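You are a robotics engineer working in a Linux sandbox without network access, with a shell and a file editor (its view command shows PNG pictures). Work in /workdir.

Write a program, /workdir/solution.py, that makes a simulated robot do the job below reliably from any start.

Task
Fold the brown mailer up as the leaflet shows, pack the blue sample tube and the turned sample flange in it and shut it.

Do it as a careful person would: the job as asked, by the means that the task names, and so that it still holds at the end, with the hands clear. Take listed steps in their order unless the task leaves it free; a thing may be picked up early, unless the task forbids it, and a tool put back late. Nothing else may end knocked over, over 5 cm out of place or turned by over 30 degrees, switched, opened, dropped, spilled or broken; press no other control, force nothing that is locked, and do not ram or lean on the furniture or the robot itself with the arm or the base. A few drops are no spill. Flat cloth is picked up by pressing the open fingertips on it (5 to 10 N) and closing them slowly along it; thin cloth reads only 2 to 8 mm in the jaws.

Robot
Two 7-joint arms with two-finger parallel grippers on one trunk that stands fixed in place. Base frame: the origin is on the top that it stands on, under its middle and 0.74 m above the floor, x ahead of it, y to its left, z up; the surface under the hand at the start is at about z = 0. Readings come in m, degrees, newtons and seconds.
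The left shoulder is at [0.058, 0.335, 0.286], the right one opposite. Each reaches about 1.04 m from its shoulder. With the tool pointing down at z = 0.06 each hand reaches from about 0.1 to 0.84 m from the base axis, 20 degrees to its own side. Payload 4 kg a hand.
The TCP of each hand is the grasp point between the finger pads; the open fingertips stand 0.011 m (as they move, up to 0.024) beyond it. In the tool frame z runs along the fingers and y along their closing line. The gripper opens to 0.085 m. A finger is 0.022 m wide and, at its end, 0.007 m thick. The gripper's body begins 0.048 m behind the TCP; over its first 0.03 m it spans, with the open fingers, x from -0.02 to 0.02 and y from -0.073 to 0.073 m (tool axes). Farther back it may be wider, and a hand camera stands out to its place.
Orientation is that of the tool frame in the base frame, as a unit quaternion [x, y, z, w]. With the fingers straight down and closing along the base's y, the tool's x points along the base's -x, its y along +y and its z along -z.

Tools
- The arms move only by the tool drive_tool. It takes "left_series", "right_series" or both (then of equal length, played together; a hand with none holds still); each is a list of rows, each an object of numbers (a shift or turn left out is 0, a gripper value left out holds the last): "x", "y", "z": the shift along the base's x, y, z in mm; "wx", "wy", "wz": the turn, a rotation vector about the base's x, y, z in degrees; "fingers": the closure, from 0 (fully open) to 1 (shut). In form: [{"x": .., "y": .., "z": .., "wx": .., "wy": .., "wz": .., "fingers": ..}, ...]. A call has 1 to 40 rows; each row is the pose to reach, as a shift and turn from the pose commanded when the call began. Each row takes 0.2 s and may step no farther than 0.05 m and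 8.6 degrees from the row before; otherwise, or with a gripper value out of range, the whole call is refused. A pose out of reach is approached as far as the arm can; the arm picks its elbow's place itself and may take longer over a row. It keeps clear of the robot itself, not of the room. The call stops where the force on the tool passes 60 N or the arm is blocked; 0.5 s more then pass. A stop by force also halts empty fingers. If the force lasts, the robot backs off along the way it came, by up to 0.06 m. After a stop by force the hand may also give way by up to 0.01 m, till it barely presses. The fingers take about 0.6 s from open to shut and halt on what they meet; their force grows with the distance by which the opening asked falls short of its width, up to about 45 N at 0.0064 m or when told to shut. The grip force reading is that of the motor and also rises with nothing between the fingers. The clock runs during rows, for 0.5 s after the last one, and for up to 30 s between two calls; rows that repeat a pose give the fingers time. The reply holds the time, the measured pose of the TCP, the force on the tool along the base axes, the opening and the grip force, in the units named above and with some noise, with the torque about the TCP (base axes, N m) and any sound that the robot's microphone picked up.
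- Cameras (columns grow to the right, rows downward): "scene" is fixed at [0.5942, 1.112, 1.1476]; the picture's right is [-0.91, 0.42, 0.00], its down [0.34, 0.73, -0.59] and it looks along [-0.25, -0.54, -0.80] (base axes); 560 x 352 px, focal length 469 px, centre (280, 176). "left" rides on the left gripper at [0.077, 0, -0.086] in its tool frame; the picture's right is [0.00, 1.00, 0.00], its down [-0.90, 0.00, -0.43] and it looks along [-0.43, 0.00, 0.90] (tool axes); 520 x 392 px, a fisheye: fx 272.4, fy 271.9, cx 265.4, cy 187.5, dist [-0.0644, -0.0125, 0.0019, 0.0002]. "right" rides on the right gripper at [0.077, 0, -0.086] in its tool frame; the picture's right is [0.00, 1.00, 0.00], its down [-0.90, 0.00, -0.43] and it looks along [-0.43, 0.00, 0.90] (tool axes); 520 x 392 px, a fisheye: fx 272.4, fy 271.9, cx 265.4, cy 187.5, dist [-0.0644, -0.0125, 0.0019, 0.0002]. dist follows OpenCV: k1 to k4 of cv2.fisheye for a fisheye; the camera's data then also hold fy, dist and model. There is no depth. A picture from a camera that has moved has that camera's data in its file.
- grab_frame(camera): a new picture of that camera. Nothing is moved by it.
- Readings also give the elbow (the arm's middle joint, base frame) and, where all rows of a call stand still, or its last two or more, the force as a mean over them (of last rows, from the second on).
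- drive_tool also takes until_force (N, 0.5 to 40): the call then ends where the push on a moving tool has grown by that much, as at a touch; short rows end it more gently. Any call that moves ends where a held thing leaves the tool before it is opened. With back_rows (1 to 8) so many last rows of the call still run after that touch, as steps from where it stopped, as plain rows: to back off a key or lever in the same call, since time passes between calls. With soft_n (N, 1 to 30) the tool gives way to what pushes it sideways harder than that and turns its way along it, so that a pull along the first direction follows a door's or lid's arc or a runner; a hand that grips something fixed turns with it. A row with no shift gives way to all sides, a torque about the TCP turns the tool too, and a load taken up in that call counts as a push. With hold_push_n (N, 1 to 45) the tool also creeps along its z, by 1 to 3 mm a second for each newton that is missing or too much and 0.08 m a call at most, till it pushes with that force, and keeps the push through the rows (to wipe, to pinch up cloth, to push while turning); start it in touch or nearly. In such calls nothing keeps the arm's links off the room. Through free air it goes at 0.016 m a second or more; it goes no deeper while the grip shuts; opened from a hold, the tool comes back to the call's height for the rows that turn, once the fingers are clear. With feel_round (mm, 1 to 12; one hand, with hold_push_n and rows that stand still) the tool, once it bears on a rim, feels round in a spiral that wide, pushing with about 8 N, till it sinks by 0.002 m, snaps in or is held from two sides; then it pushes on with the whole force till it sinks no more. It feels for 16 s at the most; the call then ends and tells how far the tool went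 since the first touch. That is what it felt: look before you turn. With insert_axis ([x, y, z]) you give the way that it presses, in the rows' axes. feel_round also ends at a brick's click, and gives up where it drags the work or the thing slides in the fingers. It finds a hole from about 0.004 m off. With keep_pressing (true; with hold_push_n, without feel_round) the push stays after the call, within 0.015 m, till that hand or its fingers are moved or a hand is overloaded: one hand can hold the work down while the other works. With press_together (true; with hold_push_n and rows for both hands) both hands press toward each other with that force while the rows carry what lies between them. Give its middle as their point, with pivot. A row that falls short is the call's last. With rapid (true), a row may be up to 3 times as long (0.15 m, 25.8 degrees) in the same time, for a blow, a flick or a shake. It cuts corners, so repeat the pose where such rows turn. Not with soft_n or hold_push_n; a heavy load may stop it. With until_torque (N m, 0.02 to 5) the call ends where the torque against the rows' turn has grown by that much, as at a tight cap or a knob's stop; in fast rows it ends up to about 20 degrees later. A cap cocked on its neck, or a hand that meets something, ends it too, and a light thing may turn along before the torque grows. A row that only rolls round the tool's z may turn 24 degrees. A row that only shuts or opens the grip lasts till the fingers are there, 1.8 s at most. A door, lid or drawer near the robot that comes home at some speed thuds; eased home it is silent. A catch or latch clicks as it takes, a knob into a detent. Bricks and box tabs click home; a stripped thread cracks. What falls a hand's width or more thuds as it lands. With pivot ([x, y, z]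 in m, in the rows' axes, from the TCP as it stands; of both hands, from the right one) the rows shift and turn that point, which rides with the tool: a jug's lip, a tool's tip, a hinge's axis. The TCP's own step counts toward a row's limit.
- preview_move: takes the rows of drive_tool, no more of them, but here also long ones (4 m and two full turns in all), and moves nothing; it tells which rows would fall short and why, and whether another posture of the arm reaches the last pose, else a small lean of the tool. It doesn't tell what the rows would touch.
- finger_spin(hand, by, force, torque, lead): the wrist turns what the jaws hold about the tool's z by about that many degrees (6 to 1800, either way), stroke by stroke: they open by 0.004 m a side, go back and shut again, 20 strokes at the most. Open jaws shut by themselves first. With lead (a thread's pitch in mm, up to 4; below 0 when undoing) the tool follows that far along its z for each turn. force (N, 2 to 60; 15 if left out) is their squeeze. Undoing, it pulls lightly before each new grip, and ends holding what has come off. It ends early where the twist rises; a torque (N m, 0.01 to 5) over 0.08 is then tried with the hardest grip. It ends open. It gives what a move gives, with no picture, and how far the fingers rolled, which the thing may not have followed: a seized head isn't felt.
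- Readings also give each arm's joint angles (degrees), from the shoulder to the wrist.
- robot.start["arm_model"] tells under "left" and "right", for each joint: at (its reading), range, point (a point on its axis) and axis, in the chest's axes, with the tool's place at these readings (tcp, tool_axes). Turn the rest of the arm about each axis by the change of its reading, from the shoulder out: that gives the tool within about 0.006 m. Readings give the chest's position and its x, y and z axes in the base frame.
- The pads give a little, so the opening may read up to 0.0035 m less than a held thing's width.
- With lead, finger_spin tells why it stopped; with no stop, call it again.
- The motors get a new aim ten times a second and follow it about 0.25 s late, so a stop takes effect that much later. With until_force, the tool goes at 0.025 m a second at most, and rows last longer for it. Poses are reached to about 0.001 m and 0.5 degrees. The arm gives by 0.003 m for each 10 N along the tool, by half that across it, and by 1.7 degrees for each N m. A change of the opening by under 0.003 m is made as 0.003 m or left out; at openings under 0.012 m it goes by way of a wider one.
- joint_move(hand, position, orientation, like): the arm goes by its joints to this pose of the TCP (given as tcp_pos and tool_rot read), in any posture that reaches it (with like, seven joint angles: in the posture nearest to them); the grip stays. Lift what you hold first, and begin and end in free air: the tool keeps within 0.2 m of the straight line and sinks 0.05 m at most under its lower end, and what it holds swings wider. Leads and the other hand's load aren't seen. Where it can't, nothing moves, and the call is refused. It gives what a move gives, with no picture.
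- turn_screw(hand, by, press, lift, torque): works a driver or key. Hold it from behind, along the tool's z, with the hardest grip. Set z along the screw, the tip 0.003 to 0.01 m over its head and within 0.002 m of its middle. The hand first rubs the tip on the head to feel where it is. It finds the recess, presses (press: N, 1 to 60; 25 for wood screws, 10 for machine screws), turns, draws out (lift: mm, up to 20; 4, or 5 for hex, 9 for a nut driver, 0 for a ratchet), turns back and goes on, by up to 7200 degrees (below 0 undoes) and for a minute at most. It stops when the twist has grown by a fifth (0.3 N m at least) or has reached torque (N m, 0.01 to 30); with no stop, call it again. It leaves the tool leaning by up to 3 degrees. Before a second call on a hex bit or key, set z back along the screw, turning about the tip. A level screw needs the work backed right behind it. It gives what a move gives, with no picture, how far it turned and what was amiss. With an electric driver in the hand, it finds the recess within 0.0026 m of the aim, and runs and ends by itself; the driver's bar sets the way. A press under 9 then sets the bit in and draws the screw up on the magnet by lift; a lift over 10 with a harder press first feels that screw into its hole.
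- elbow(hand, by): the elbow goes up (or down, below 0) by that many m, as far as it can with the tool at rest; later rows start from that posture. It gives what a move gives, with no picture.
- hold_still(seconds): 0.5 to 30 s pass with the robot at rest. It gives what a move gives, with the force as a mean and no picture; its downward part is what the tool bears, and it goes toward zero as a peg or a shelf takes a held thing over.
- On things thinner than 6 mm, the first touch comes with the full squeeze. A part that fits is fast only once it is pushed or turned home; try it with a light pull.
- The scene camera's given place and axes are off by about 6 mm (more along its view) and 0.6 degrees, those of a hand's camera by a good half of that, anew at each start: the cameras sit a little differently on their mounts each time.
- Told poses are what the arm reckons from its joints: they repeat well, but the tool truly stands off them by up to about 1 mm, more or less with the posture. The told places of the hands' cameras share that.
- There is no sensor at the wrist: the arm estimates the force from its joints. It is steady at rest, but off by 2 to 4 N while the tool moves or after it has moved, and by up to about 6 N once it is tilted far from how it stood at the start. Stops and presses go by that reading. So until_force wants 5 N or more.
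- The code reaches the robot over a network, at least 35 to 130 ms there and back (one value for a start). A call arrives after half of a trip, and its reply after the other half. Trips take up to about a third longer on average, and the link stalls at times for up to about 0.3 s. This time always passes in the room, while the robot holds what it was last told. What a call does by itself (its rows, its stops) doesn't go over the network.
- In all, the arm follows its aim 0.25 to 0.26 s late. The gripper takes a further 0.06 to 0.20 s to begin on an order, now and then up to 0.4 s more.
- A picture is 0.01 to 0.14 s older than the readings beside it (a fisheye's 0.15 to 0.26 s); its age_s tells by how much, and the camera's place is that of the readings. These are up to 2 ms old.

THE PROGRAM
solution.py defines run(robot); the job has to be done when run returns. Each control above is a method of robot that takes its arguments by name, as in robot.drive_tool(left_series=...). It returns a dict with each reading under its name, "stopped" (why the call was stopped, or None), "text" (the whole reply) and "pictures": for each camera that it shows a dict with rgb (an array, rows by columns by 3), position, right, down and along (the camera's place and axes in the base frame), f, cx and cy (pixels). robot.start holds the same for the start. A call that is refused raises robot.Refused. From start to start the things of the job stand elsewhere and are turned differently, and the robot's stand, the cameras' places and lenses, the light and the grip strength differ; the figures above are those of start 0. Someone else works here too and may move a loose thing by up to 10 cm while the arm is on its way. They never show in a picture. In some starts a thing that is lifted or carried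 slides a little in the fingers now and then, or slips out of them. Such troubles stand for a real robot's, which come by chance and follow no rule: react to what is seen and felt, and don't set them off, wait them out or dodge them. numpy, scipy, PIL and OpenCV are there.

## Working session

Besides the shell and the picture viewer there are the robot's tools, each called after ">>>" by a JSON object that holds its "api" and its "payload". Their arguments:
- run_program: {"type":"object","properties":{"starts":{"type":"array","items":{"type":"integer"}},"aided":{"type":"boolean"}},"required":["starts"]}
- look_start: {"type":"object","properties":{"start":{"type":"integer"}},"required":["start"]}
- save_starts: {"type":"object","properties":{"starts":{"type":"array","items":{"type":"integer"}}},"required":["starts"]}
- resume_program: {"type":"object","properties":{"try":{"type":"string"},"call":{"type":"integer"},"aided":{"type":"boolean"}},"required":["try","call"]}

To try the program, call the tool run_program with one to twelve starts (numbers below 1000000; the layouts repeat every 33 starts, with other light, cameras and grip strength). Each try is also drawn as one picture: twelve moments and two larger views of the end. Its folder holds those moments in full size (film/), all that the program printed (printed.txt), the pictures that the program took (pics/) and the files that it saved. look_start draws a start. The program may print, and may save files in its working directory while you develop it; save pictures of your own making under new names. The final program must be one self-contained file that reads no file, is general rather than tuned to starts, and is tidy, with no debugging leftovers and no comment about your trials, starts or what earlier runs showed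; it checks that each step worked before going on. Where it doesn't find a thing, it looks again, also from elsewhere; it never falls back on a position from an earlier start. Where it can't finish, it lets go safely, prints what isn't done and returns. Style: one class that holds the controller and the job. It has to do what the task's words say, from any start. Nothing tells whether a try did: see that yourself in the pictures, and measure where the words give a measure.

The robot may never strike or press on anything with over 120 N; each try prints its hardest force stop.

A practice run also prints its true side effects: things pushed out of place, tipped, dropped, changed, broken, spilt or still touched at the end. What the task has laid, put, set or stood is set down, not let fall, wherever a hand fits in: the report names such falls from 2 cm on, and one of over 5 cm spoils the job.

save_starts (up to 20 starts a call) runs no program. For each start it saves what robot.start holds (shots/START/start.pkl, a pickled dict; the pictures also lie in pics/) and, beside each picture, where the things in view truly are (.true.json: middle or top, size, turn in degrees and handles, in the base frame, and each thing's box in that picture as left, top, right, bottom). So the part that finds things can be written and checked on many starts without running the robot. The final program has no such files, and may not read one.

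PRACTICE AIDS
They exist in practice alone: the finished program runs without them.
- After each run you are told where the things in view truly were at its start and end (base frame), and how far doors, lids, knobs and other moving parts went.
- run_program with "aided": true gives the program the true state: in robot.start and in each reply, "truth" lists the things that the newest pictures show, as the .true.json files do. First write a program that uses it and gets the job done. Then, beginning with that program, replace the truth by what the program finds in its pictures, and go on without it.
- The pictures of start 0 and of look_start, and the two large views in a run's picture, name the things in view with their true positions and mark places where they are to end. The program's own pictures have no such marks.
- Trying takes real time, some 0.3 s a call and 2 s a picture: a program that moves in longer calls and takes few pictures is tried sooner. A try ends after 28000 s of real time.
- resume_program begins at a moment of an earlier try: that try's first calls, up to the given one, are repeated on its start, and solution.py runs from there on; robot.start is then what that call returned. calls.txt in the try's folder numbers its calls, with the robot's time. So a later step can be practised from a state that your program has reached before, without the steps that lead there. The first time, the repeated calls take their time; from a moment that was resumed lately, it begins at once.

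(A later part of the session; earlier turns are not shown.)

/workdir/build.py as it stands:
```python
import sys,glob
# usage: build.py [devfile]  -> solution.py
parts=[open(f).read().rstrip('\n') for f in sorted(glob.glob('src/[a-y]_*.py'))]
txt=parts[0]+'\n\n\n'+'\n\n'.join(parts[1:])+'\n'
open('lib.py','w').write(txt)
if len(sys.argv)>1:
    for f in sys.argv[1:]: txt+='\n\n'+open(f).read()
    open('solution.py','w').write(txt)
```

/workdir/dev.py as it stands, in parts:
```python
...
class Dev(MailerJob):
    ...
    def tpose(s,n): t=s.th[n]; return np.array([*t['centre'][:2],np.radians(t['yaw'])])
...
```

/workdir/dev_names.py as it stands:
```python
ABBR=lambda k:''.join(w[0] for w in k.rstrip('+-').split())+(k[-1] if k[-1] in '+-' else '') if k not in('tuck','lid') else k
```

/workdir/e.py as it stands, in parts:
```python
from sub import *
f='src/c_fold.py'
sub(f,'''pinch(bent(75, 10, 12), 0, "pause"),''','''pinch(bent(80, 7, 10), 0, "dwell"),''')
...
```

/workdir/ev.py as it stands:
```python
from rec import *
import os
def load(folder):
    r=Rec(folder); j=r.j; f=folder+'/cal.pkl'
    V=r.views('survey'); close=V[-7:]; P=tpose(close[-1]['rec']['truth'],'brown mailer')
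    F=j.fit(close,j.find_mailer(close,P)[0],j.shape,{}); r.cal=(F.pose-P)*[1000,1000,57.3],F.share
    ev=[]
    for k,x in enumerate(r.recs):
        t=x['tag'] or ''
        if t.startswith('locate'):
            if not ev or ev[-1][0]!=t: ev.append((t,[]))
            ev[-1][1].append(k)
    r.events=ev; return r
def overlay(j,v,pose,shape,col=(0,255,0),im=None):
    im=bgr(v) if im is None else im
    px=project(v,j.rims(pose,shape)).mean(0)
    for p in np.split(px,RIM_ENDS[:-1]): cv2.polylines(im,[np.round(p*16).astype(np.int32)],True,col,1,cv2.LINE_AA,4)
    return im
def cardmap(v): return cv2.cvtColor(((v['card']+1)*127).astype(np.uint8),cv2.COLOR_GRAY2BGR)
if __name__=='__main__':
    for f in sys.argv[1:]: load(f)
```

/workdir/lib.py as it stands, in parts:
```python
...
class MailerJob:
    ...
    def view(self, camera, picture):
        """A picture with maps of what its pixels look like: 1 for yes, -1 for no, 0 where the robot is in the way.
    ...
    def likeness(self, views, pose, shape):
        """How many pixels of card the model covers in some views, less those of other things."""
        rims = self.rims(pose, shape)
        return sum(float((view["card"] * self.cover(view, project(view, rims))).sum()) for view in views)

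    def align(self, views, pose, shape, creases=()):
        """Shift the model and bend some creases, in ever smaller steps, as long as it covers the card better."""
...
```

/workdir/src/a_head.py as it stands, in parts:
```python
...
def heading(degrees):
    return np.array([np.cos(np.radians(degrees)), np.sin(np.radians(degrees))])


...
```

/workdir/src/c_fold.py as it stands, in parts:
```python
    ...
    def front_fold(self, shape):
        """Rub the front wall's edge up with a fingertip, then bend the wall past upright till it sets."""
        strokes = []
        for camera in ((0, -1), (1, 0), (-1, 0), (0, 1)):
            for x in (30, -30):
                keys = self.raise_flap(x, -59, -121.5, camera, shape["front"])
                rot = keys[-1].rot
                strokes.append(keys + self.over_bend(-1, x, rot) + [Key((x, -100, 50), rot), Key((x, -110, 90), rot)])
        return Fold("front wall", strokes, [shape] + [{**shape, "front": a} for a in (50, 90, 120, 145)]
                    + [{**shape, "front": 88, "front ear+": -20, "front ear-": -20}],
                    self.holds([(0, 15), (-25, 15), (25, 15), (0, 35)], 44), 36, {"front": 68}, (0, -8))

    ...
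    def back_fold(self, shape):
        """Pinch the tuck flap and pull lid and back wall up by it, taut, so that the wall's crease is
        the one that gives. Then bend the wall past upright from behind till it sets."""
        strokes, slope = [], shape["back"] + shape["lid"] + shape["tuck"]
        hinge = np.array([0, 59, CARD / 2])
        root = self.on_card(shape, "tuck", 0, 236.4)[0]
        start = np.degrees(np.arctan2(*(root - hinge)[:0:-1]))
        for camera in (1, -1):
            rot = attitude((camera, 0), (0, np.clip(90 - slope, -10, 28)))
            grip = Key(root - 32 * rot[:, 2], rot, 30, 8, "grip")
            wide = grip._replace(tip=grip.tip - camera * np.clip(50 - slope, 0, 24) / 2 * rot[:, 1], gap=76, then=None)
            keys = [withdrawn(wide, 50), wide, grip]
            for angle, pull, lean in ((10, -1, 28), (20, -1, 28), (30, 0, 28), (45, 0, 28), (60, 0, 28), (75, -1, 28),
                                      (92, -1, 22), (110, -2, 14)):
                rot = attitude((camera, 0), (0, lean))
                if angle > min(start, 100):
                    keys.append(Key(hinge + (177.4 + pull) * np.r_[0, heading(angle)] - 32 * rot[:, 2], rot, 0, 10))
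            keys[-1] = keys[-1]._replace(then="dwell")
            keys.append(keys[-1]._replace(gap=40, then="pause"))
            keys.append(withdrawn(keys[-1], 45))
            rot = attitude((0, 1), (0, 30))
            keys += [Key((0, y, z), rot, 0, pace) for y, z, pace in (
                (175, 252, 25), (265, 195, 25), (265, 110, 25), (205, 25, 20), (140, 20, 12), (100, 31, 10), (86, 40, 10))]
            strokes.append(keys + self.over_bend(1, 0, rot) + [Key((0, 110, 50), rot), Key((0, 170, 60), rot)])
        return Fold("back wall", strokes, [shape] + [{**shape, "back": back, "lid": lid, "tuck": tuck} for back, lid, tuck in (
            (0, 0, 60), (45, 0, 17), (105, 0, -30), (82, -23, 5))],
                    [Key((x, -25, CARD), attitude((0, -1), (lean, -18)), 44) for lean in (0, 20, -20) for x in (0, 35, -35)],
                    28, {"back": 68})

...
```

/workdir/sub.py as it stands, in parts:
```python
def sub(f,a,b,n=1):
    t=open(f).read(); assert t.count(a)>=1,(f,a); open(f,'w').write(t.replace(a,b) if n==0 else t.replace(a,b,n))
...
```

```bash
cd /workdir && cat sim.py fake.py rec.py sub.py; ls runs | tail -20; df -h . | tail -1
```

```text
"""offline crash test of solution.py with drawn pictures: python sim.py START [failrate]"""
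import sys,os,json,pickle,time,importlib.util,resource
from fake import *
SH={'front wall':'front','back wall':'back','lid':'lid','tuck flap':'tuck','left front ear':'front ear-','right front ear':'front ear+','left back ear':'back ear-','right back ear':'back ear+','left outer wall':'outer-','left wall top':'top-','left inner wall':'inner-','right outer wall':'outer+','right wall top':'top+','right inner wall':'inner+','left lid wing':'wing-','right lid wing':'wing+'}
NM={'tube':'blue sample tube','flange':'turned sample flange'}
class World(Fake):
    def __init__(s,i):
        super().__init__(i); th=truth(i); P=lambda n:np.array([*th[n]['centre'][:2],np.radians(th[n]['yaw'])])
        s.table=np.array(json.load(open('tables.json'))[str(i)]); s.pose=P('brown mailer'); s.leaflet=P('leaflet'); s.shape=dict.fromkeys(FOLDED,0.)
        s.items={k:P(n) for k,n in NM.items() if n in th}; s.items.setdefault('flange',np.array([0.009,0.189,0])); s.held=None
        s.rng=np.random.default_rng(i); s.pics=dict(s.start['pictures']); s.eye={}
        for h in HANDS:
            p,R=s.cmd[h]; c,A=told_place(s.pics[h]); s.eye[h]=((c-p)@R,R.T@A)
        s.start={**s.start,'pictures':{c:s.draw(c) for c in s.pics},'truth':s.truth()}
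    def truth(s):
        T=lambda n,p:{'name':n,'centre':[p[0],p[1],0.002],'yaw':round(float(np.degrees(p[2])),1)}
        return [T('brown mailer',s.pose),T('leaflet',s.leaflet)]+[T(NM[k],p) for k,p in s.items.items()]+[{'name':'brown mailer '+k,'now':s.shape[v]} for k,v in SH.items()]
    def reply(s):
        r=super().reply(); r['truth']=s.truth(); r['text']=s.__dict__.pop('sound','')
        for h in HANDS: r[h+'_opening']=max(s.gap[h],ITEM_WIDTHS[s.held[1]]-1 if s.held and s.held[0]==h else 3)/1000
        for h in HANDS:
            p,R=s.cmd[h]; t=local(s.pose,p+R[:,2]*tip_reach(s.gap[h])/1000)
            if s.shape['outer+']>80 and 0.09<abs(t[0])<0.12 and abs(t[1])<0.05 and s.gap[h]>45: r[h+'_wrist_force']=[0,0,3000*max(0,0.065+0.011*abs(R[2,0])-t[2])]; r[h+'_tcp_pos']=p+max(0,0.06+0.011*abs(R[2,0])-t[2])*UP
        return r
    def drive_tool(s,**kw):
        super().drive_tool(**kw)
        for h in HANDS:
            p,R=s.cmd[h]; tip=p+R[:,2]*0.02
            for k,q in s.items.items():
                if not s.held and s.gap[h]<ITEM_WIDTHS[k]-3 and np.linalg.norm(tip-[q[0],q[1],0.01])<0.022: s.held=(h,k,(np.array([q[0],q[1],0.01])-p)@R,spin(q[2])[:,0]@R)
            if s.held and s.held[0]==h:
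                k=s.held[1]; c=p+R@s.held[2]; d=R@s.held[3]; s.items[k]=np.array([c[0],c[1],np.arctan2(d[1],d[0])])
                if s.gap[h]>ITEM_WIDTHS[k]+2: s.held=None
        return s.reply()
    def draw(s,c):
        pic=dict(s.pics[c])
        if c!='scene':
            p,R=s.cmd[c]; A=R@s.eye[c][1]; pic.update(position=p+R@s.eye[c][0],right=A[:,0],down=A[:,1],along=A[:,2])
        v={**pic,'axes':told_place(pic)[1],'position':np.array(pic['position'])}; d=rays(v,1)@v['axes'].T
        hit=v['position']+d*(v['position'][2]/np.maximum(-d[...,2],1e-3))[...,None]
        on=(np.abs(local(s.table,hit)[...,:2])<[0.4,0.7]).all(-1); im=np.where(on[...,None],np.uint8([58,60,62]),np.uint8([170,155,130])).copy()
        def poly(P,col,hull=False):
            q=np.round(np.clip(project(v,P),-3000,3000)*16).astype(np.int32); cv2.fillPoly(im,[cv2.convexHull(q) if hull else q],col,cv2.LINE_AA,4)
        a,u,_=box_rim(0.21,0.1485,0,0.02).T; poly(placed(s.leaflet,np.column_stack([a,0.453*(u+0.1485)-0.0965,0.891*(u+0.1485)])),(200,198,190))
        rims=MailerJob.rims(s.pose,s.shape); things=[]
        for n,r in zip(PANELS,np.split(rims,RIM_ENDS[:-1],axis=1)):
            k=0.75+0.25*abs(panel_frames(s.shape)[n][0][2,2]); far=9 if r[...,2].max()<0.01 else np.linalg.norm(r.mean((0,1))-v['position'])
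            things+=[(far,f,(165*k,122*k,75*k),False) for f in (r[0],r[1],r.mean(0))]
        for k,q in s.items.items():
            far=np.linalg.norm(q*[1,1,0]-v['position'])
            if k=='tube': things+=[(far,placed(q,np.vstack([box_rim(.055,.0095,z,.005) for z in(0,.019)])),(25,70,150),True),(far-1e-4,placed(q,box_rim(.04,.006,.019,.005)),(220,220,220),True)]
            else: things+=[(far,placed(q,np.vstack([circle(.026,0),circle(.026,.007),circle(.013,.018)])),(170,170,170),True),(far-1e-4,placed(q,circle(.006,.018)),(50,50,50),True)]
        for _,P,col,hull in sorted(things,key=lambda t:-t[0]): poly(P,col,hull)
        pic['rgb']=np.clip(im+s.rng.normal(size=im.shape[:2])[...,None]*1.5,0,255).astype(np.uint8); return pic
    def grab_frame(s,camera): s.t+=0.2; return {**s.reply(),'pictures':{camera:s.draw(camera)}}
def main(i,rate=0.):
    w=World(i); sp=importlib.util.spec_from_file_location('sol','/workdir/solution.py'); m=importlib.util.module_from_spec(sp); sp.loader.exec_module(m); J=m.MailerJob
    os.makedirs(f'/tmp/sim{i}',exist_ok=True); os.chdir(f'/tmp/sim{i}'); os.system('rm -f *'); rng=w.rng
    init,stroke,push,let_go,perform=J.__init__,J.stroke,J.push,J.let_go,J.perform; now={}
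    def _init(s,r): init(s,r); w.job=s
    def _perform(s,f,wk,k,h): now.update(f=f,k=k); print(f't{w.t:.0f}',f.name,'err',L((s.pose-w.pose)*1000),flush=True); shove(); return perform(s,f,wk,k,h)
    def shove():
        if rng.random()<rate/2: w.pose=w.pose+np.r_[0.06*heading(rng.uniform(0,360)),0.1]; print('   SHOVED')
    def _stroke(s,h,keys):
        stroke(s,h,keys)
        if now and len(keys)==len(now['k'])-1 and keys[-1] is now['k'][-1]:
            f=now['f']
            if rng.random()<rate: print('   SPOILT')
            else:
                new={k:v+rng.normal()*2 for k,v in f.shapes[-1].items() if abs(v-f.shapes[0].get(k,0))>3 or k in f.least}; w.shape.update(new); w.sound='a click'*('inner' in f.name)
            w.pose=w.pose+rng.normal(size=3)*[0.002,0.002,0.015]
    def _push(s,h,k,i,way,t): push(s,h,k,i,way,t); w.pose=way[-1]+rng.normal(size=3)*[0.001,0.001,0.003]*len(way)*1.2
    def _let_go(s,key):
        if np.linalg.norm(s.pose-now.get('held',s.pose))>0.004: w.pose=w.pose+s.pose-now['held']+rng.normal(size=3)*[0.002,0.002,0.015]
        let_go(s,key)
    take=J.take_hold
    def _take(s,*a): take(s,*a); now['held']=s.pose.copy()
    J.__init__,J.stroke,J.push,J.let_go,J.perform,J.take_hold=_init,_stroke,_push,_let_go,_perform,_take; J.feel_edge=lambda s,*a:None
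    t0=time.process_time(); m.run(w); print('RESULT',i,'t%.0f cpu%.0f'%(w.t,time.process_time()-t0),'rss',resource.getrusage(0).ru_maxrss//1000,w.warn[:3],{k:round(v) for k,v in w.shape.items() if v<80},[L(local(w.pose,q*[1,1,0])*1000) for q in w.items.values()])
if __name__=='__main__': main(int(sys.argv[1]),*map(float,sys.argv[2:]))
"""kinematic stand-in for offline planning tests"""
from off import *
from kin import Arm
class Fake:
    class Refused(Exception): pass
    def __init__(s,i):
        s.start=pickle.load(open(f'shots/{i}/start.pkl','rb')); st=s.start
        s.arm={h:Arm(st['arm_model'][h],np.array(st['chest position'])) for h in HANDS}
        s.q={h:np.radians(st[h+'_joint angles']) for h in HANDS}
        s.cmd={h:(np.array(st[h+'_tcp_pos']),Rotation.from_quat(st[h+'_tool_rot']).as_matrix()) for h in HANDS}
        s.gap={h:85. for h in HANDS}; s.t=0; s.width=0; s.worst=0; s.job=None; s.warn=[]
    def ik(s,h,p,R,n=3):
        a=s.arm[h]; q=s.q[h]
        for _ in range(n):
            x,Q,P,A=a.fk(q); e=np.r_[p-x,Rotation.from_matrix(R@Q.T).as_rotvec()]; J=np.r_[np.cross(A,x-P).T,A.T]
            q=q+J.T@np.linalg.solve(J@J.T+1e-6*np.eye(6),e)
        over=np.maximum(q-a.lim[:,1],a.lim[:,0]-q)
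        if over.max()>0: s.warn.append((round(s.t),h,int(over.argmax())+1,round(np.degrees(over.max()))))
        s.q[h]=q
    def reply(s):
        r={'clock':s.t,'stopped':None,'text':''}
        for h in HANDS:
            p,R=s.cmd[h]; deep=max(0,0.002+0.011*abs(R[2,0])-(p+R[:,2]*tip_reach(s.gap[h])/1000)[2])
            r[h+'_tcp_pos']=p+max(deep-0.005,0)*UP; r[h+'_tool_rot']=Rotation.from_matrix(R).as_quat(); r[h+'_wrist_force']=[0,0,3000*deep]
            r[h+'_opening']=max(s.gap[h],s.width)/1000; r[h+'_finger_force']=20.; r[h+'_joint angles']=np.degrees(s.q[h]); r[h+'_elbow']=s.arm[h].fk(s.q[h])[2][3]
        return r
    def drive_tool(s,**kw):
        for h in HANDS:
            rows=kw.get(h+'_series')
            if not rows: continue
            assert 1<=len(rows)<=40; p0,R0=s.cmd[h]
            for r in rows:
                p=p0+np.array([r['x'],r['y'],r['z']])/1000; R=Rotation.from_rotvec([r['wx'],r['wy'],r['wz']],degrees=True).as_matrix()@R0
                assert np.linalg.norm(p-s.cmd[h][0])<=0.05 and Rotation.from_matrix(R@s.cmd[h][1].T).magnitude()<=np.radians(8.6)
                s.ik(h,p,R,2); s.cmd[h]=(p,R); s.gap[h]=85*(1-r['fingers'])
            n=len(rows)
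        s.t+=0.2*n+0.6; return s.reply()
    def hold_still(s,seconds): s.t+=seconds; return s.reply()
    def canon(s,h):
        a=s.job.joints(h,*s.cmd[h])[0]; side=1 if h=='left' else -1
        s.q[h]=np.array([-side*a[0],a[1],0,a[2],side*a[3],a[4],side*a[5]]); s.ik(h,*s.cmd[h])
    def elbow(s,hand,by): s.canon(hand); s.t+=1.5; return s.reply()
    def joint_move(s,hand,position,orientation,like): s.canon(hand); s.t+=6; return s.reply()
class Off(MailerJob):
    verbose=True
    def log(s,*a):
        if s.verbose: print(f't{s.robot.t:.0f} c{time.process_time():.0f}',*a,flush=True)
    def survey(s): pass
    def grab(s,c):
        if c=='scene': return None
        p,R=s.aim[c]; return {'axes':R@s.eye[c][1],'camera':c}
    def locate(s,creases=()):
        V=[]
        for _ in range(2 if creases else 1): V+=s.look(placed(s.pose,card_points(s.shape,20,False)),V)
        if not V: s.log('NO VIEW')
    def refind(s,name,near,views=()): s.items.setdefault(name,near)
    def check_load(s,*a): pass
    def feel_edge(s,*a): pass
    def bear_on(s,hand,key,*force): s.move(hand,tool_pose(s.pose,key)[0])
    def opening(s,h): return max(3,s.gap[h])
    def back_off(s): s.log('BACK OFF'); super().back_off()
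    def perform(s,f,w,k,h): s.log(f.name,w,'slack %.3f'%s.fold_slack(f,s.pose[None])[0][0]); super().perform(f,w,k,h)
    def push(s,h,k,i,w,t): s.log('push' if i is not None else 'rub',h,np.round(k.tip),w[-1]); super().push(h,k,i,w,t); s.pose=s.pose+s.random.normal(size=3)*[0.001,0.001,0.003]*len(w)*1.2
    def lead(s,w): s.log('lead',w[-1]); super().lead(w)
    def transfer(s,n,h,k,a,t): s.log('set',n,h,k.rot[:,2],t,'in' if s.in_mailer(t) else '',L(local(s.pose,t*[1,1,0])*1000),round(np.degrees(wrap(t[2]-s.pose[2])))); return super().transfer(n,h,k,a,t)
L=lambda v:','.join(str(int(x)) for x in np.round(v))
def make(i,table=None):
    import json
    table=table or json.load(open('tables.json'))[str(i)]
    r=Fake(i); j=Off(r); r.job=j; th=truth(i)
    P=lambda n:np.array([*th[n]['centre'][:2],np.radians(th[n]['yaw'])])
    j.leaflet=P('leaflet'); j.pose=P('brown mailer'); j.table=np.array(table)
    j.clutter=np.maximum(np.linalg.norm(TABLE_CELLS-[0.19,0.56,0],axis=-1)-0.04,0)
    j.items={k:P(n) for k,n in (('tube','blue sample tube'),('flange','turned sample flange')) if n in th}
    j.items.setdefault('tube',composed(j.table,np.array([-0.1,0.42,1.]))); j.items.setdefault('flange',composed(j.table,np.array([-0.25,-0.3,1.])))
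    for h in HANDS: j.straighten(h)
    return j
if __name__=='__main__':
    import resource
    for i in map(int,sys.argv[1:]):
        j=make(i); t0=time.process_time(); print('=====',i)
        try: j.work(); out='OK'
        except Failed as e: out='FAILED '+str(e)
        print('RESULT',i,out,'t%.0f cpu%.0f'%(j.robot.t,time.process_time()-t0),'rss',resource.getrusage(0).ru_maxrss//1000,j.robot.warn[:3],flush=True)
from off import *
import glob,json
TAB=json.load(open('tables.json'))
class Rec:
    def __init__(s,folder):
        s.folder=folder; s.i=int(folder.split('start')[1].strip('/'))%33
        r=R(); r.start=pickle.load(open(f'shots/{s.i}/start.pkl','rb')); s.j=MailerJob(r)
        s.recs=[pickle.load(open(f,'rb')) for f in sorted(glob.glob(folder+'/view*.pkl'))]
        s.j.table=np.array(TAB[str(s.i)])
    def view(s,k):
        r=s.recs[k]; j=s.j; j.reading=r['reading']; j.gap=r['gap']
        v=j.view(r['camera'],{**r['picture'],'rgb':cv2.imdecode(r['picture']['rgb'],1)}); v['rec']=r; return v
    def views(s,tag=None): return [s.view(k) for k,r in enumerate(s.recs) if tag is None or r['tag']==tag]
def tpose(th,n): t=th[n]; return np.array([*t['centre'][:2],np.radians(t['yaw'])])
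SHORT={'front wall':'front','back wall':'back','lid':'lid','tuck flap':'tuck','left front ear':'front ear-','right front ear':'front ear+','left back ear':'back ear-','right back ear':'back ear+','left outer wall':'outer-','left wall top':'top-','left inner wall':'inner-','right outer wall':'outer+','right wall top':'top+','right inner wall':'inner+','left lid wing':'wing-','right lid wing':'wing+'}
def tshape(th): return {v:th['brown mailer '+k]['now'] for k,v in SHORT.items() if 'brown mailer '+k in th}
def bgr(v): return np.ascontiguousarray(v['rgb'][...,::-1])
def sub(f,a,b,n=1):
    t=open(f).read(); assert t.count(a)>=1,(f,a); open(f,'w').write(t.replace(a,b) if n==0 else t.replace(a,b,n))
def cut(f,a,b,new):
    t=open(f).read(); i=t.index(a); k=t.index(b,i) if b else len(t); open(f,'w').write(t[:i]+new+t[k:])
051_start25
051_start9
052_start2
053_start2
054_start2
055_start2
056_start2
057_start2
058_start0
058_start13
058_start17
058_start25
058_start28
058_start31
058_start5
059_start5
060_start5
061_start5
062_start5
063_start5
/dev/vda        252G  3.0G   79G   4% /
```

```bash
cd /workdir && export OMP_NUM_THREADS=1 && python - <<'E'
from sub import *
sub('src/c_fold.py','''[shape] + [{**shape, "back": back, "lid": lid, "tuck": tuck} for back, lid, tuck in (
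            (0, 0, 60), (45, 0, 17), (105, 0, -30), (82, -23, 5))],''','''[shape] + [
            {**shape, "back": back, "lid": lid, "tuck": tuck, "back ear+": ear, "back ear-": ear}
            for back, lid, tuck, ear in ((0, 0, 60, 0), (45, 0, 17, 0), (105, 0, -30, -10), (82, -23, 5, -18))],''')
E
python build.py; (python t20.py 1 5 13 25 > /tmp/a.txt &  python t20.py 1 28 31 0 > /tmp/b.txt; wait); cat /tmp/a.txt /tmp/b.txt | cut -c1-170
```

```text
5  85 outer-,top-,in e -1.1  0.0 -0.3 sh0.95 d0.6 1s fe-=97/88~8
5  90 outer-,top-,in e -1.4  0.5  0.4 sh0.94 d0.6 1s fe-=97/88~15
5  95 outer-,top-,in e -0.8 -0.8 -0.1 sh0.94 d0.6 1s fe-=97/87~15
5 rms [1.092 0.618 0.282] max [1.767 1.376 0.649]
13  38                e -1.2  2.1  0.0 sh0.99 d1.0 0s 
13  46                e -0.6  2.4  0.5 sh0.99 d0.9 0s 
13 rms [0.852 1.291 0.238] max [1.774 2.443 0.496]
25  66 back ear-      e  0.1 -1.0 -0.1 sh0.95 d0.5 1s be-=94/84~15
25  71 outer-,top-    e -0.4  0.3 -0.2 sh0.96 d0.5 1s be-=94/84~3
25  95 outer+,top+,in e  0.9 -0.4 -0.0 sh0.91 d0.6 1s t+=58/92~9 i+=25/87~10
25 100 wing+          e  0.2 -1.0 -0.1 sh0.90 d0.6 1s t+=63/92~2 i+=29/87~2
25 105                e  0.2 -0.1  0.2 sh0.95 d0.9 0s t+=62/92~2 i+=28/87~2
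25 109 wing-          e  0.4 -0.4  0.1 sh0.99 d0.7 1s t+=62/92~2 i+=29/88~2
25 114                e  0.4  0.5  0.3 sh0.97 d0.9 0s t+=59/92~2 i+=26/88~2
25 118 tuck           e  0.8  1.8 -0.2 sh0.97 d0.8 1s t+=61/92~2 i+=27/88~2
25 124                e  0.7  0.0 -0.1 sh0.94 d0.8 0s t+=60/92~3 i+=27/88~3
25 130                e  1.1  0.1 -0.1 sh0.96 d0.7 0s t+=62/92~2 i+=30/88~2
25 134 lid,tuck       e  1.1 -0.2 -0.4 sh0.94 d0.5 1s f=122/89~13
25 rms [0.839 0.629 0.194] max [1.741 1.841 0.422]
28  83 outer-,top-,in e -0.8  0.3 -0.4 sh0.94 d0.5 1s be-=48/85~4
28  88 outer-,top-,in e -0.6  0.2  0.5 sh0.93 d0.5 1s fe-=99/87~14 be-=75/85~3
28  93 outer-,top-,in e -1.0  1.5  0.5 sh0.95 d0.5 1s fe-=100/87~14 be-=74/85~3
28 rms [0.482 0.779 0.305] max [1.017 1.703 0.689]
31  83 outer-,top-,in e -0.2  0.1 -0.5 sh0.89 d0.6 1s o-=101/47~1 t-=137/40~10 i-=113/58~10
31  88 outer-,top-,in e -0.5  0.6 -0.4 sh0.87 d0.6 1s fe-=101/88~11 o-=104/48~1 t-=142/41~10 i-=112/62~11
31  93 outer-,top-,in e -0.8 -0.4 -0.1 sh0.87 d0.6 1s fe-=103/88~14 o-=99/42~1 t-=139/40~9 i-=114/64~10
31 rms [0.477 0.619 0.292] max [1.074 1.528 0.497]
0  96 outer+,top+,in e  1.0  0.7 -0.1 sh0.93 d0.6 1s f=93/89~0 i+=22/86~13
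0 101 wing+          e  0.2  0.1 -0.4 sh0.91 d0.6 1s f=93/89~0 i+=22/86~3
0 106                e -1.0 -0.3 -0.3 sh0.97 d0.9 1s i+=22/86~3
0 110 wing-          e -0.1 -1.1  0.3 sh0.97 d0.7 1s i+=22/87~3
0 115                e  0.4  1.7  0.2 sh0.97 d0.9 0s i+=22/87~3
0 119 tuck           e  0.9  1.3  0.4 sh0.98 d0.8 1s i+=22/87~3
0 126                e  1.0  0.9  0.4 sh0.97 d0.8 0s i+=22/87~3
0 131                e  0.8 -0.5  0.1 sh0.97 d0.8 0s i+=22/87~3
0 136                e  0.8  0.0  0.2 sh0.97 d0.7 0s i+=22/87~3
0 rms [0.727 0.766 0.291] max [1.958 1.723 0.603]
```

```bash
cd /workdir && for s in 0 25 17 5 28 31 13; do echo == $s; grep -h -E '!!|INNER|LID|TROUBLE' runs/058_start$s/steps.txt | cut -c1-110 | head -14; done; grep -h '!!' runs/063_start5/steps.txt; tail -3 runs/058_start0/steps.txt | cut -c1-400
```

```text
== 0
108 t184    !! stopped in row 4 (right hand): the held thing left the tool; the commanded pose is now the meas
139 t237    !! stopped in row 4 (left hand): the held thing left the tool; the commanded pose is now the measu
206 t358    !! stopped in row 4 (right hand): the held thing left the tool; the commanded pose is now the meas
360 t626    !! stopped in row 5 (right hand): the held thing left the tool; the commanded pose is now the meas
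412 t709    !! stopped in row 5 (right hand): the held thing left the tool; the commanded pose is now the meas
421 t722 INNER WALL- left [ 0.371  0.383 -1.745] slack 0.030 k -198,-2,124 hold 102,37,31 0,-98,-19 0,19,-98
445 t761    !! heard: click, click
526 t901 INNER WALL+ left [0.416 0.337 1.745] slack 0.030 k 198,-2,124 hold -40,-60,34 88,-2,47 47,3,-88
549 t935    !! heard: click, click
684 t1166 TROUBLE the tube is not in the fingers None
737 t1245 LID left [0.373 0.38  0.873] slack 0.024 k 0,125,206 hold -107,-8,66 -94,0,-34 34,0,-94
765 t1288    !! stopped in row 4 (right hand): the held thing left the tool; the commanded pose is now the mea
== 25
63 t125    !! stopped in row 3 (left hand): the held thing left the tool; the commanded pose is now the measur
112 t208    !! stopped in row 5 (right hand): the held thing left the tool; the commanded pose is now the meas
178 t329    !! stopped in row 5 (right hand): the held thing left the tool; the commanded pose is now the meas
311 t574    !! stopped in row 4 (left hand): the held thing left the tool; the commanded pose is now the measu
348 t644    !! stopped in row 4 (right hand): the held thing left the tool; the commanded pose is now the meas
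404 t739    !! stopped in row 5 (right hand): the held thing left the tool; the commanded pose is now the meas
414 t751 INNER WALL- left [ 0.365  0.349 -2.269] slack 0.030 k -198,-2,124 hold 102,37,30 0,-100,1 0,-1,-100
437 t786    !! heard: click, click
516 t920 INNER WALL+ left [0.429 0.328 1.745] slack 0.030 k 198,-2,124 hold -40,-60,34 88,-2,47 47,3,-88
550 t972 INNER WALL+ left [0.429 0.33  1.745] slack 0.030 k 198,-2,124 hold -40,-60,34 88,-2,47 47,3,-88
573 t1010    !! heard: click, click
762 t1327 LID left [0.387 0.371 0.873] slack 0.024 k 0,125,206 hold -107,-8,66 -94,0,-34 34,0,-94
781 t1356    !! stopped in row 2 (left hand): the held thing left the tool; the commanded pose is now the meas
791 t1376    !! stopped in row 4 (right hand): the held thing left the tool; the commanded pose is now the mea
== 17
111 t212    !! stopped in row 4 (right hand): the held thing left the tool; the commanded pose is now the meas
173 t315    !! stopped in row 4 (right hand): the held thing left the tool; the commanded pose is now the meas
247 t447    !! stopped in row 5 (left hand): the held thing left the tool; the commanded pose is now the measu
373 t658    !! stopped in row 4 (right hand): the held thing left the tool; the commanded pose is now the meas
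402 t710    !! stopped in row 3 (left hand): the held thing left the tool; the commanded pose is now the measu
454 t801    !! stopped in row 4 (left hand): the held thing left the tool; the commanded pose is now the measu
464 t817 INNER WALL- right [0.359 0.29  1.553] slack 0.030 k -198,-2,124 hold 102,37,31 0,-98,-19 0,19,-98
486 t848    !! heard: click, click
569 t990 INNER WALL+ left [0.42  0.291 1.571] slack 0.030 k 198,-2,124 hold -40,-60,34 -97,1,-26 26,3,-97
593 t1028    !! heard: click, click
768 t1325 LID left [0.31  0.257 2.409] slack 0.021 k 0,123,208 hold -107,-8,66 -87,0,-50 50,0,-87
773 t1333 TROUBLE the right hand finds nothing to press on None
782 t1345 LID left [0.31  0.257 2.409] slack 0.021 k 0,123,208 hold -107,-8,66 -87,0,-50 50,0,-87
787 t1352 TROUBLE the right hand finds nothing to press on None
== 5
111 t196    !! stopped in row 5 (right hand): the held thing left the tool; the commanded pose is now the meas
141 t244    !! stopped in row 4 (left hand): the held thing left the tool; the commanded pose is now the measu
354 t616    !! stopped in row 3 (left hand): the held thing left the tool; the commanded pose is now the measu
388 t676    !! stopped in row 4 (right hand): the held thing left the tool; the commanded pose is now the meas
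441 t760    !! stopped in row 4 (right hand): the held thing left the tool; the commanded pose is now the meas
450 t769 INNER WALL- left [ 0.366  0.359 -2.269] slack 0.030 k -198,-2,124 hold 102,38,31 0,-100,3 0,-3,-100
469 t801    !! stopped in row 2 (left hand): the held thing left the tool; the commanded pose is now the measu
491 t829 INNER WALL- left [ 0.37   0.359 -2.321] slack 0.030 k -198,-2,124 hold 102,33,27 0,-100,-5 0,5,-100
526 t877 INNER WALL- left [ 0.374  0.358 -2.391] slack 0.030 k -198,-2,124 hold 102,33,27 0,-100,-6 0,6,-100
== 28
104 t191    !! stopped in row 4 (left hand): the held thing left the tool; the commanded pose is now the measu
150 t259    !! stopped in row 5 (right hand): the held thing left the tool; the commanded pose is now the meas
198 t342    !! stopped in row 4 (right hand): the held thing left the tool; the commanded pose is now the meas
336 t586    !! stopped in row 3 (left hand): the held thing left the tool; the commanded pose is now the measu
369 t638    !! stopped in row 4 (right hand): the held thing left the tool; the commanded pose is now the meas
424 t733    !! stopped in row 5 (right hand): the held thing left the tool; the commanded pose is now the meas
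433 t745 INNER WALL- left [ 0.356  0.346 -2.269] slack 0.030 k -198,-2,124 hold 102,38,31 0,-100,3 0,-3,-100
455 t774    !! stopped in row 2 (left hand): the held thing left the tool; the commanded pose is now the measu
469 t790 INNER WALL- left [ 0.362  0.346 -2.339] slack 0.030 k -198,-2,124 hold 102,33,27 0,-100,-6 0,6,-100
503 t834 INNER WALL- left [ 0.366  0.346 -2.409] slack 0.030 k -198,-2,124 hold 102,33,27 0,-100,-6 0,6,-100
== 31
85 t154    !! stopped in row 5 (right hand): the held thing left the tool; the commanded pose is now the measu
120 t208    !! stopped in row 5 (right hand): the held thing left the tool; the commanded pose is now the meas
151 t262    !! stopped in row 4 (left hand): the held thing left the tool; the commanded pose is now the measu
226 t395    !! stopped in row 5 (right hand): the held thing left the tool; the commanded pose is now the meas
383 t679    !! stopped in row 4 (right hand): the held thing left the tool; the commanded pose is now the meas
439 t770    !! stopped in row 5 (right hand): the held thing left the tool; the commanded pose is now the meas
447 t779 INNER WALL- left [ 0.333  0.307 -2.269] slack 0.027 k -198,-2,124 hold 102,38,31 0,-100,3 0,-3,-100
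469 t810    !! stopped in row 2 (left hand): the held thing left the tool; the commanded pose is now the measu
485 t836 INNER WALL- left [ 0.336  0.309 -2.304] slack 0.030 k -198,-2,124 hold 102,33,27 0,-100,-6 0,6,-100
522 t891 INNER WALL- left [ 0.341  0.31  -2.356] slack 0.030 k -198,-2,124 hold 102,33,27 0,-100,-6 0,6,-100
== 13
183 t307    !! stopped in row 5 (right hand): the held thing left the tool; the commanded pose is now the meas
233 t399    !! stopped in row 5 (left hand): the held thing left the tool; the commanded pose is now the measu
285 t496    !! stopped in row 4 (left hand): the held thing left the tool; the commanded pose is now the measu
491 t853    !! stopped in row 4 (left hand): the held thing left the tool; the commanded pose is now the measu
532 t925    !! stopped in row 4 (left hand): the held thing left the tool; the commanded pose is now the measu
572 t996    !! stopped in row 4 (left hand): the held thing left the tool; the commanded pose is now the measu
30 t732    !! stopped in row 5 (right hand): the held thing left the tool; the commanded pose is now the measured one
68 t797    !! heard: click, click
765 t1288    !! stopped in row 4 (right hand): the held thing left the tool; the commanded pose is now the measured one
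774 t1303   at 0,0,0 lid=91 tuck=88 w-=89
774 t1303 DONE [0.373 0.380 0.002 50.0 t0] f=89 b=91 lid=91 tuck=88 fe-=90 fe+=90 be-=90 be+=90 o-=90 t-=83 i-=96 o+=90 t+=92 i+=87 w-=89 w+=89
```

```bash
cd /workdir && export OMP_NUM_THREADS=1 && cat > t21.py <<'E'
from ev import *
rng=np.random.default_rng(0)
for s in sys.argv[1:]:
    r=load(f'runs/058_start{s}'); j=r.j; rows=[]
    for k,x in enumerate(r.recs):
        if x['tag']!='glance': continue
        V=[r.view(k)]; th=x['truth']; P=tpose(th,'brown mailer'); T={**x['shape']}; row=[]
        for d in (0.002,0.025,0.06):
            p0=P+np.r_[d*heading(rng.uniform(0,360)),0]
            pose,_,score=j.align(V,p0,T); row+=[np.linalg.norm((pose-p0)*[1,1,.15])*1000,score-j.likeness(V,p0,T)]
        rows.append(row)
    R=np.array(rows); print(s,len(R),'still: max shift %.0f'%R[:,0].max(),'gains',np.sort(R[:,1])[-3:].round(), '| 25mm: shift',np.sort(R[:,2])[:4].round(),'gain',np.sort(R[:,3])[:5].round(),'| 60mm: shift',np.sort(R[:,4])[:4].round(),'gain',np.sort(R[:,5])[:5].round())
E
(python t21.py 0 17 > /tmp/a.txt &  python t21.py 25 31 > /tmp/b.txt; wait); cat /tmp/a.txt /tmp/b.txt
```

```text
0 25 still: max shift 4 gains [ 965. 1166. 1491.] | 25mm: shift [17. 20. 20. 21.] gain [2057. 4550. 4868. 5683. 5845.] | 60mm: shift [51. 55. 56. 57.] gain [ 7050. 11559. 14842. 15378. 16351.]
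17 29 still: max shift 7 gains [1439. 1492. 1528.] | 25mm: shift [17. 21. 22. 22.] gain [2987. 3124. 3433. 3686. 3864.] | 60mm: shift [17. 46. 46. 47.] gain [5577. 5907. 7003. 8427. 8884.]
25 24 still: max shift 7 gains [ 832.  871. 1777.] | 25mm: shift [19. 20. 20. 22.] gain [3064. 4392. 4871. 4914. 4946.] | 60mm: shift [47. 50. 53. 54.] gain [ 5348.  5747.  5991. 11921. 14762.]
31 18 still: max shift 6 gains [1079. 1430. 1774.] | 25mm: shift [19. 19. 20. 20.] gain [3347. 4121. 6192. 7384. 7773.] | 60mm: shift [46. 48. 48. 53.] gain [ 9502. 11448. 13384. 13399. 13868.]
```

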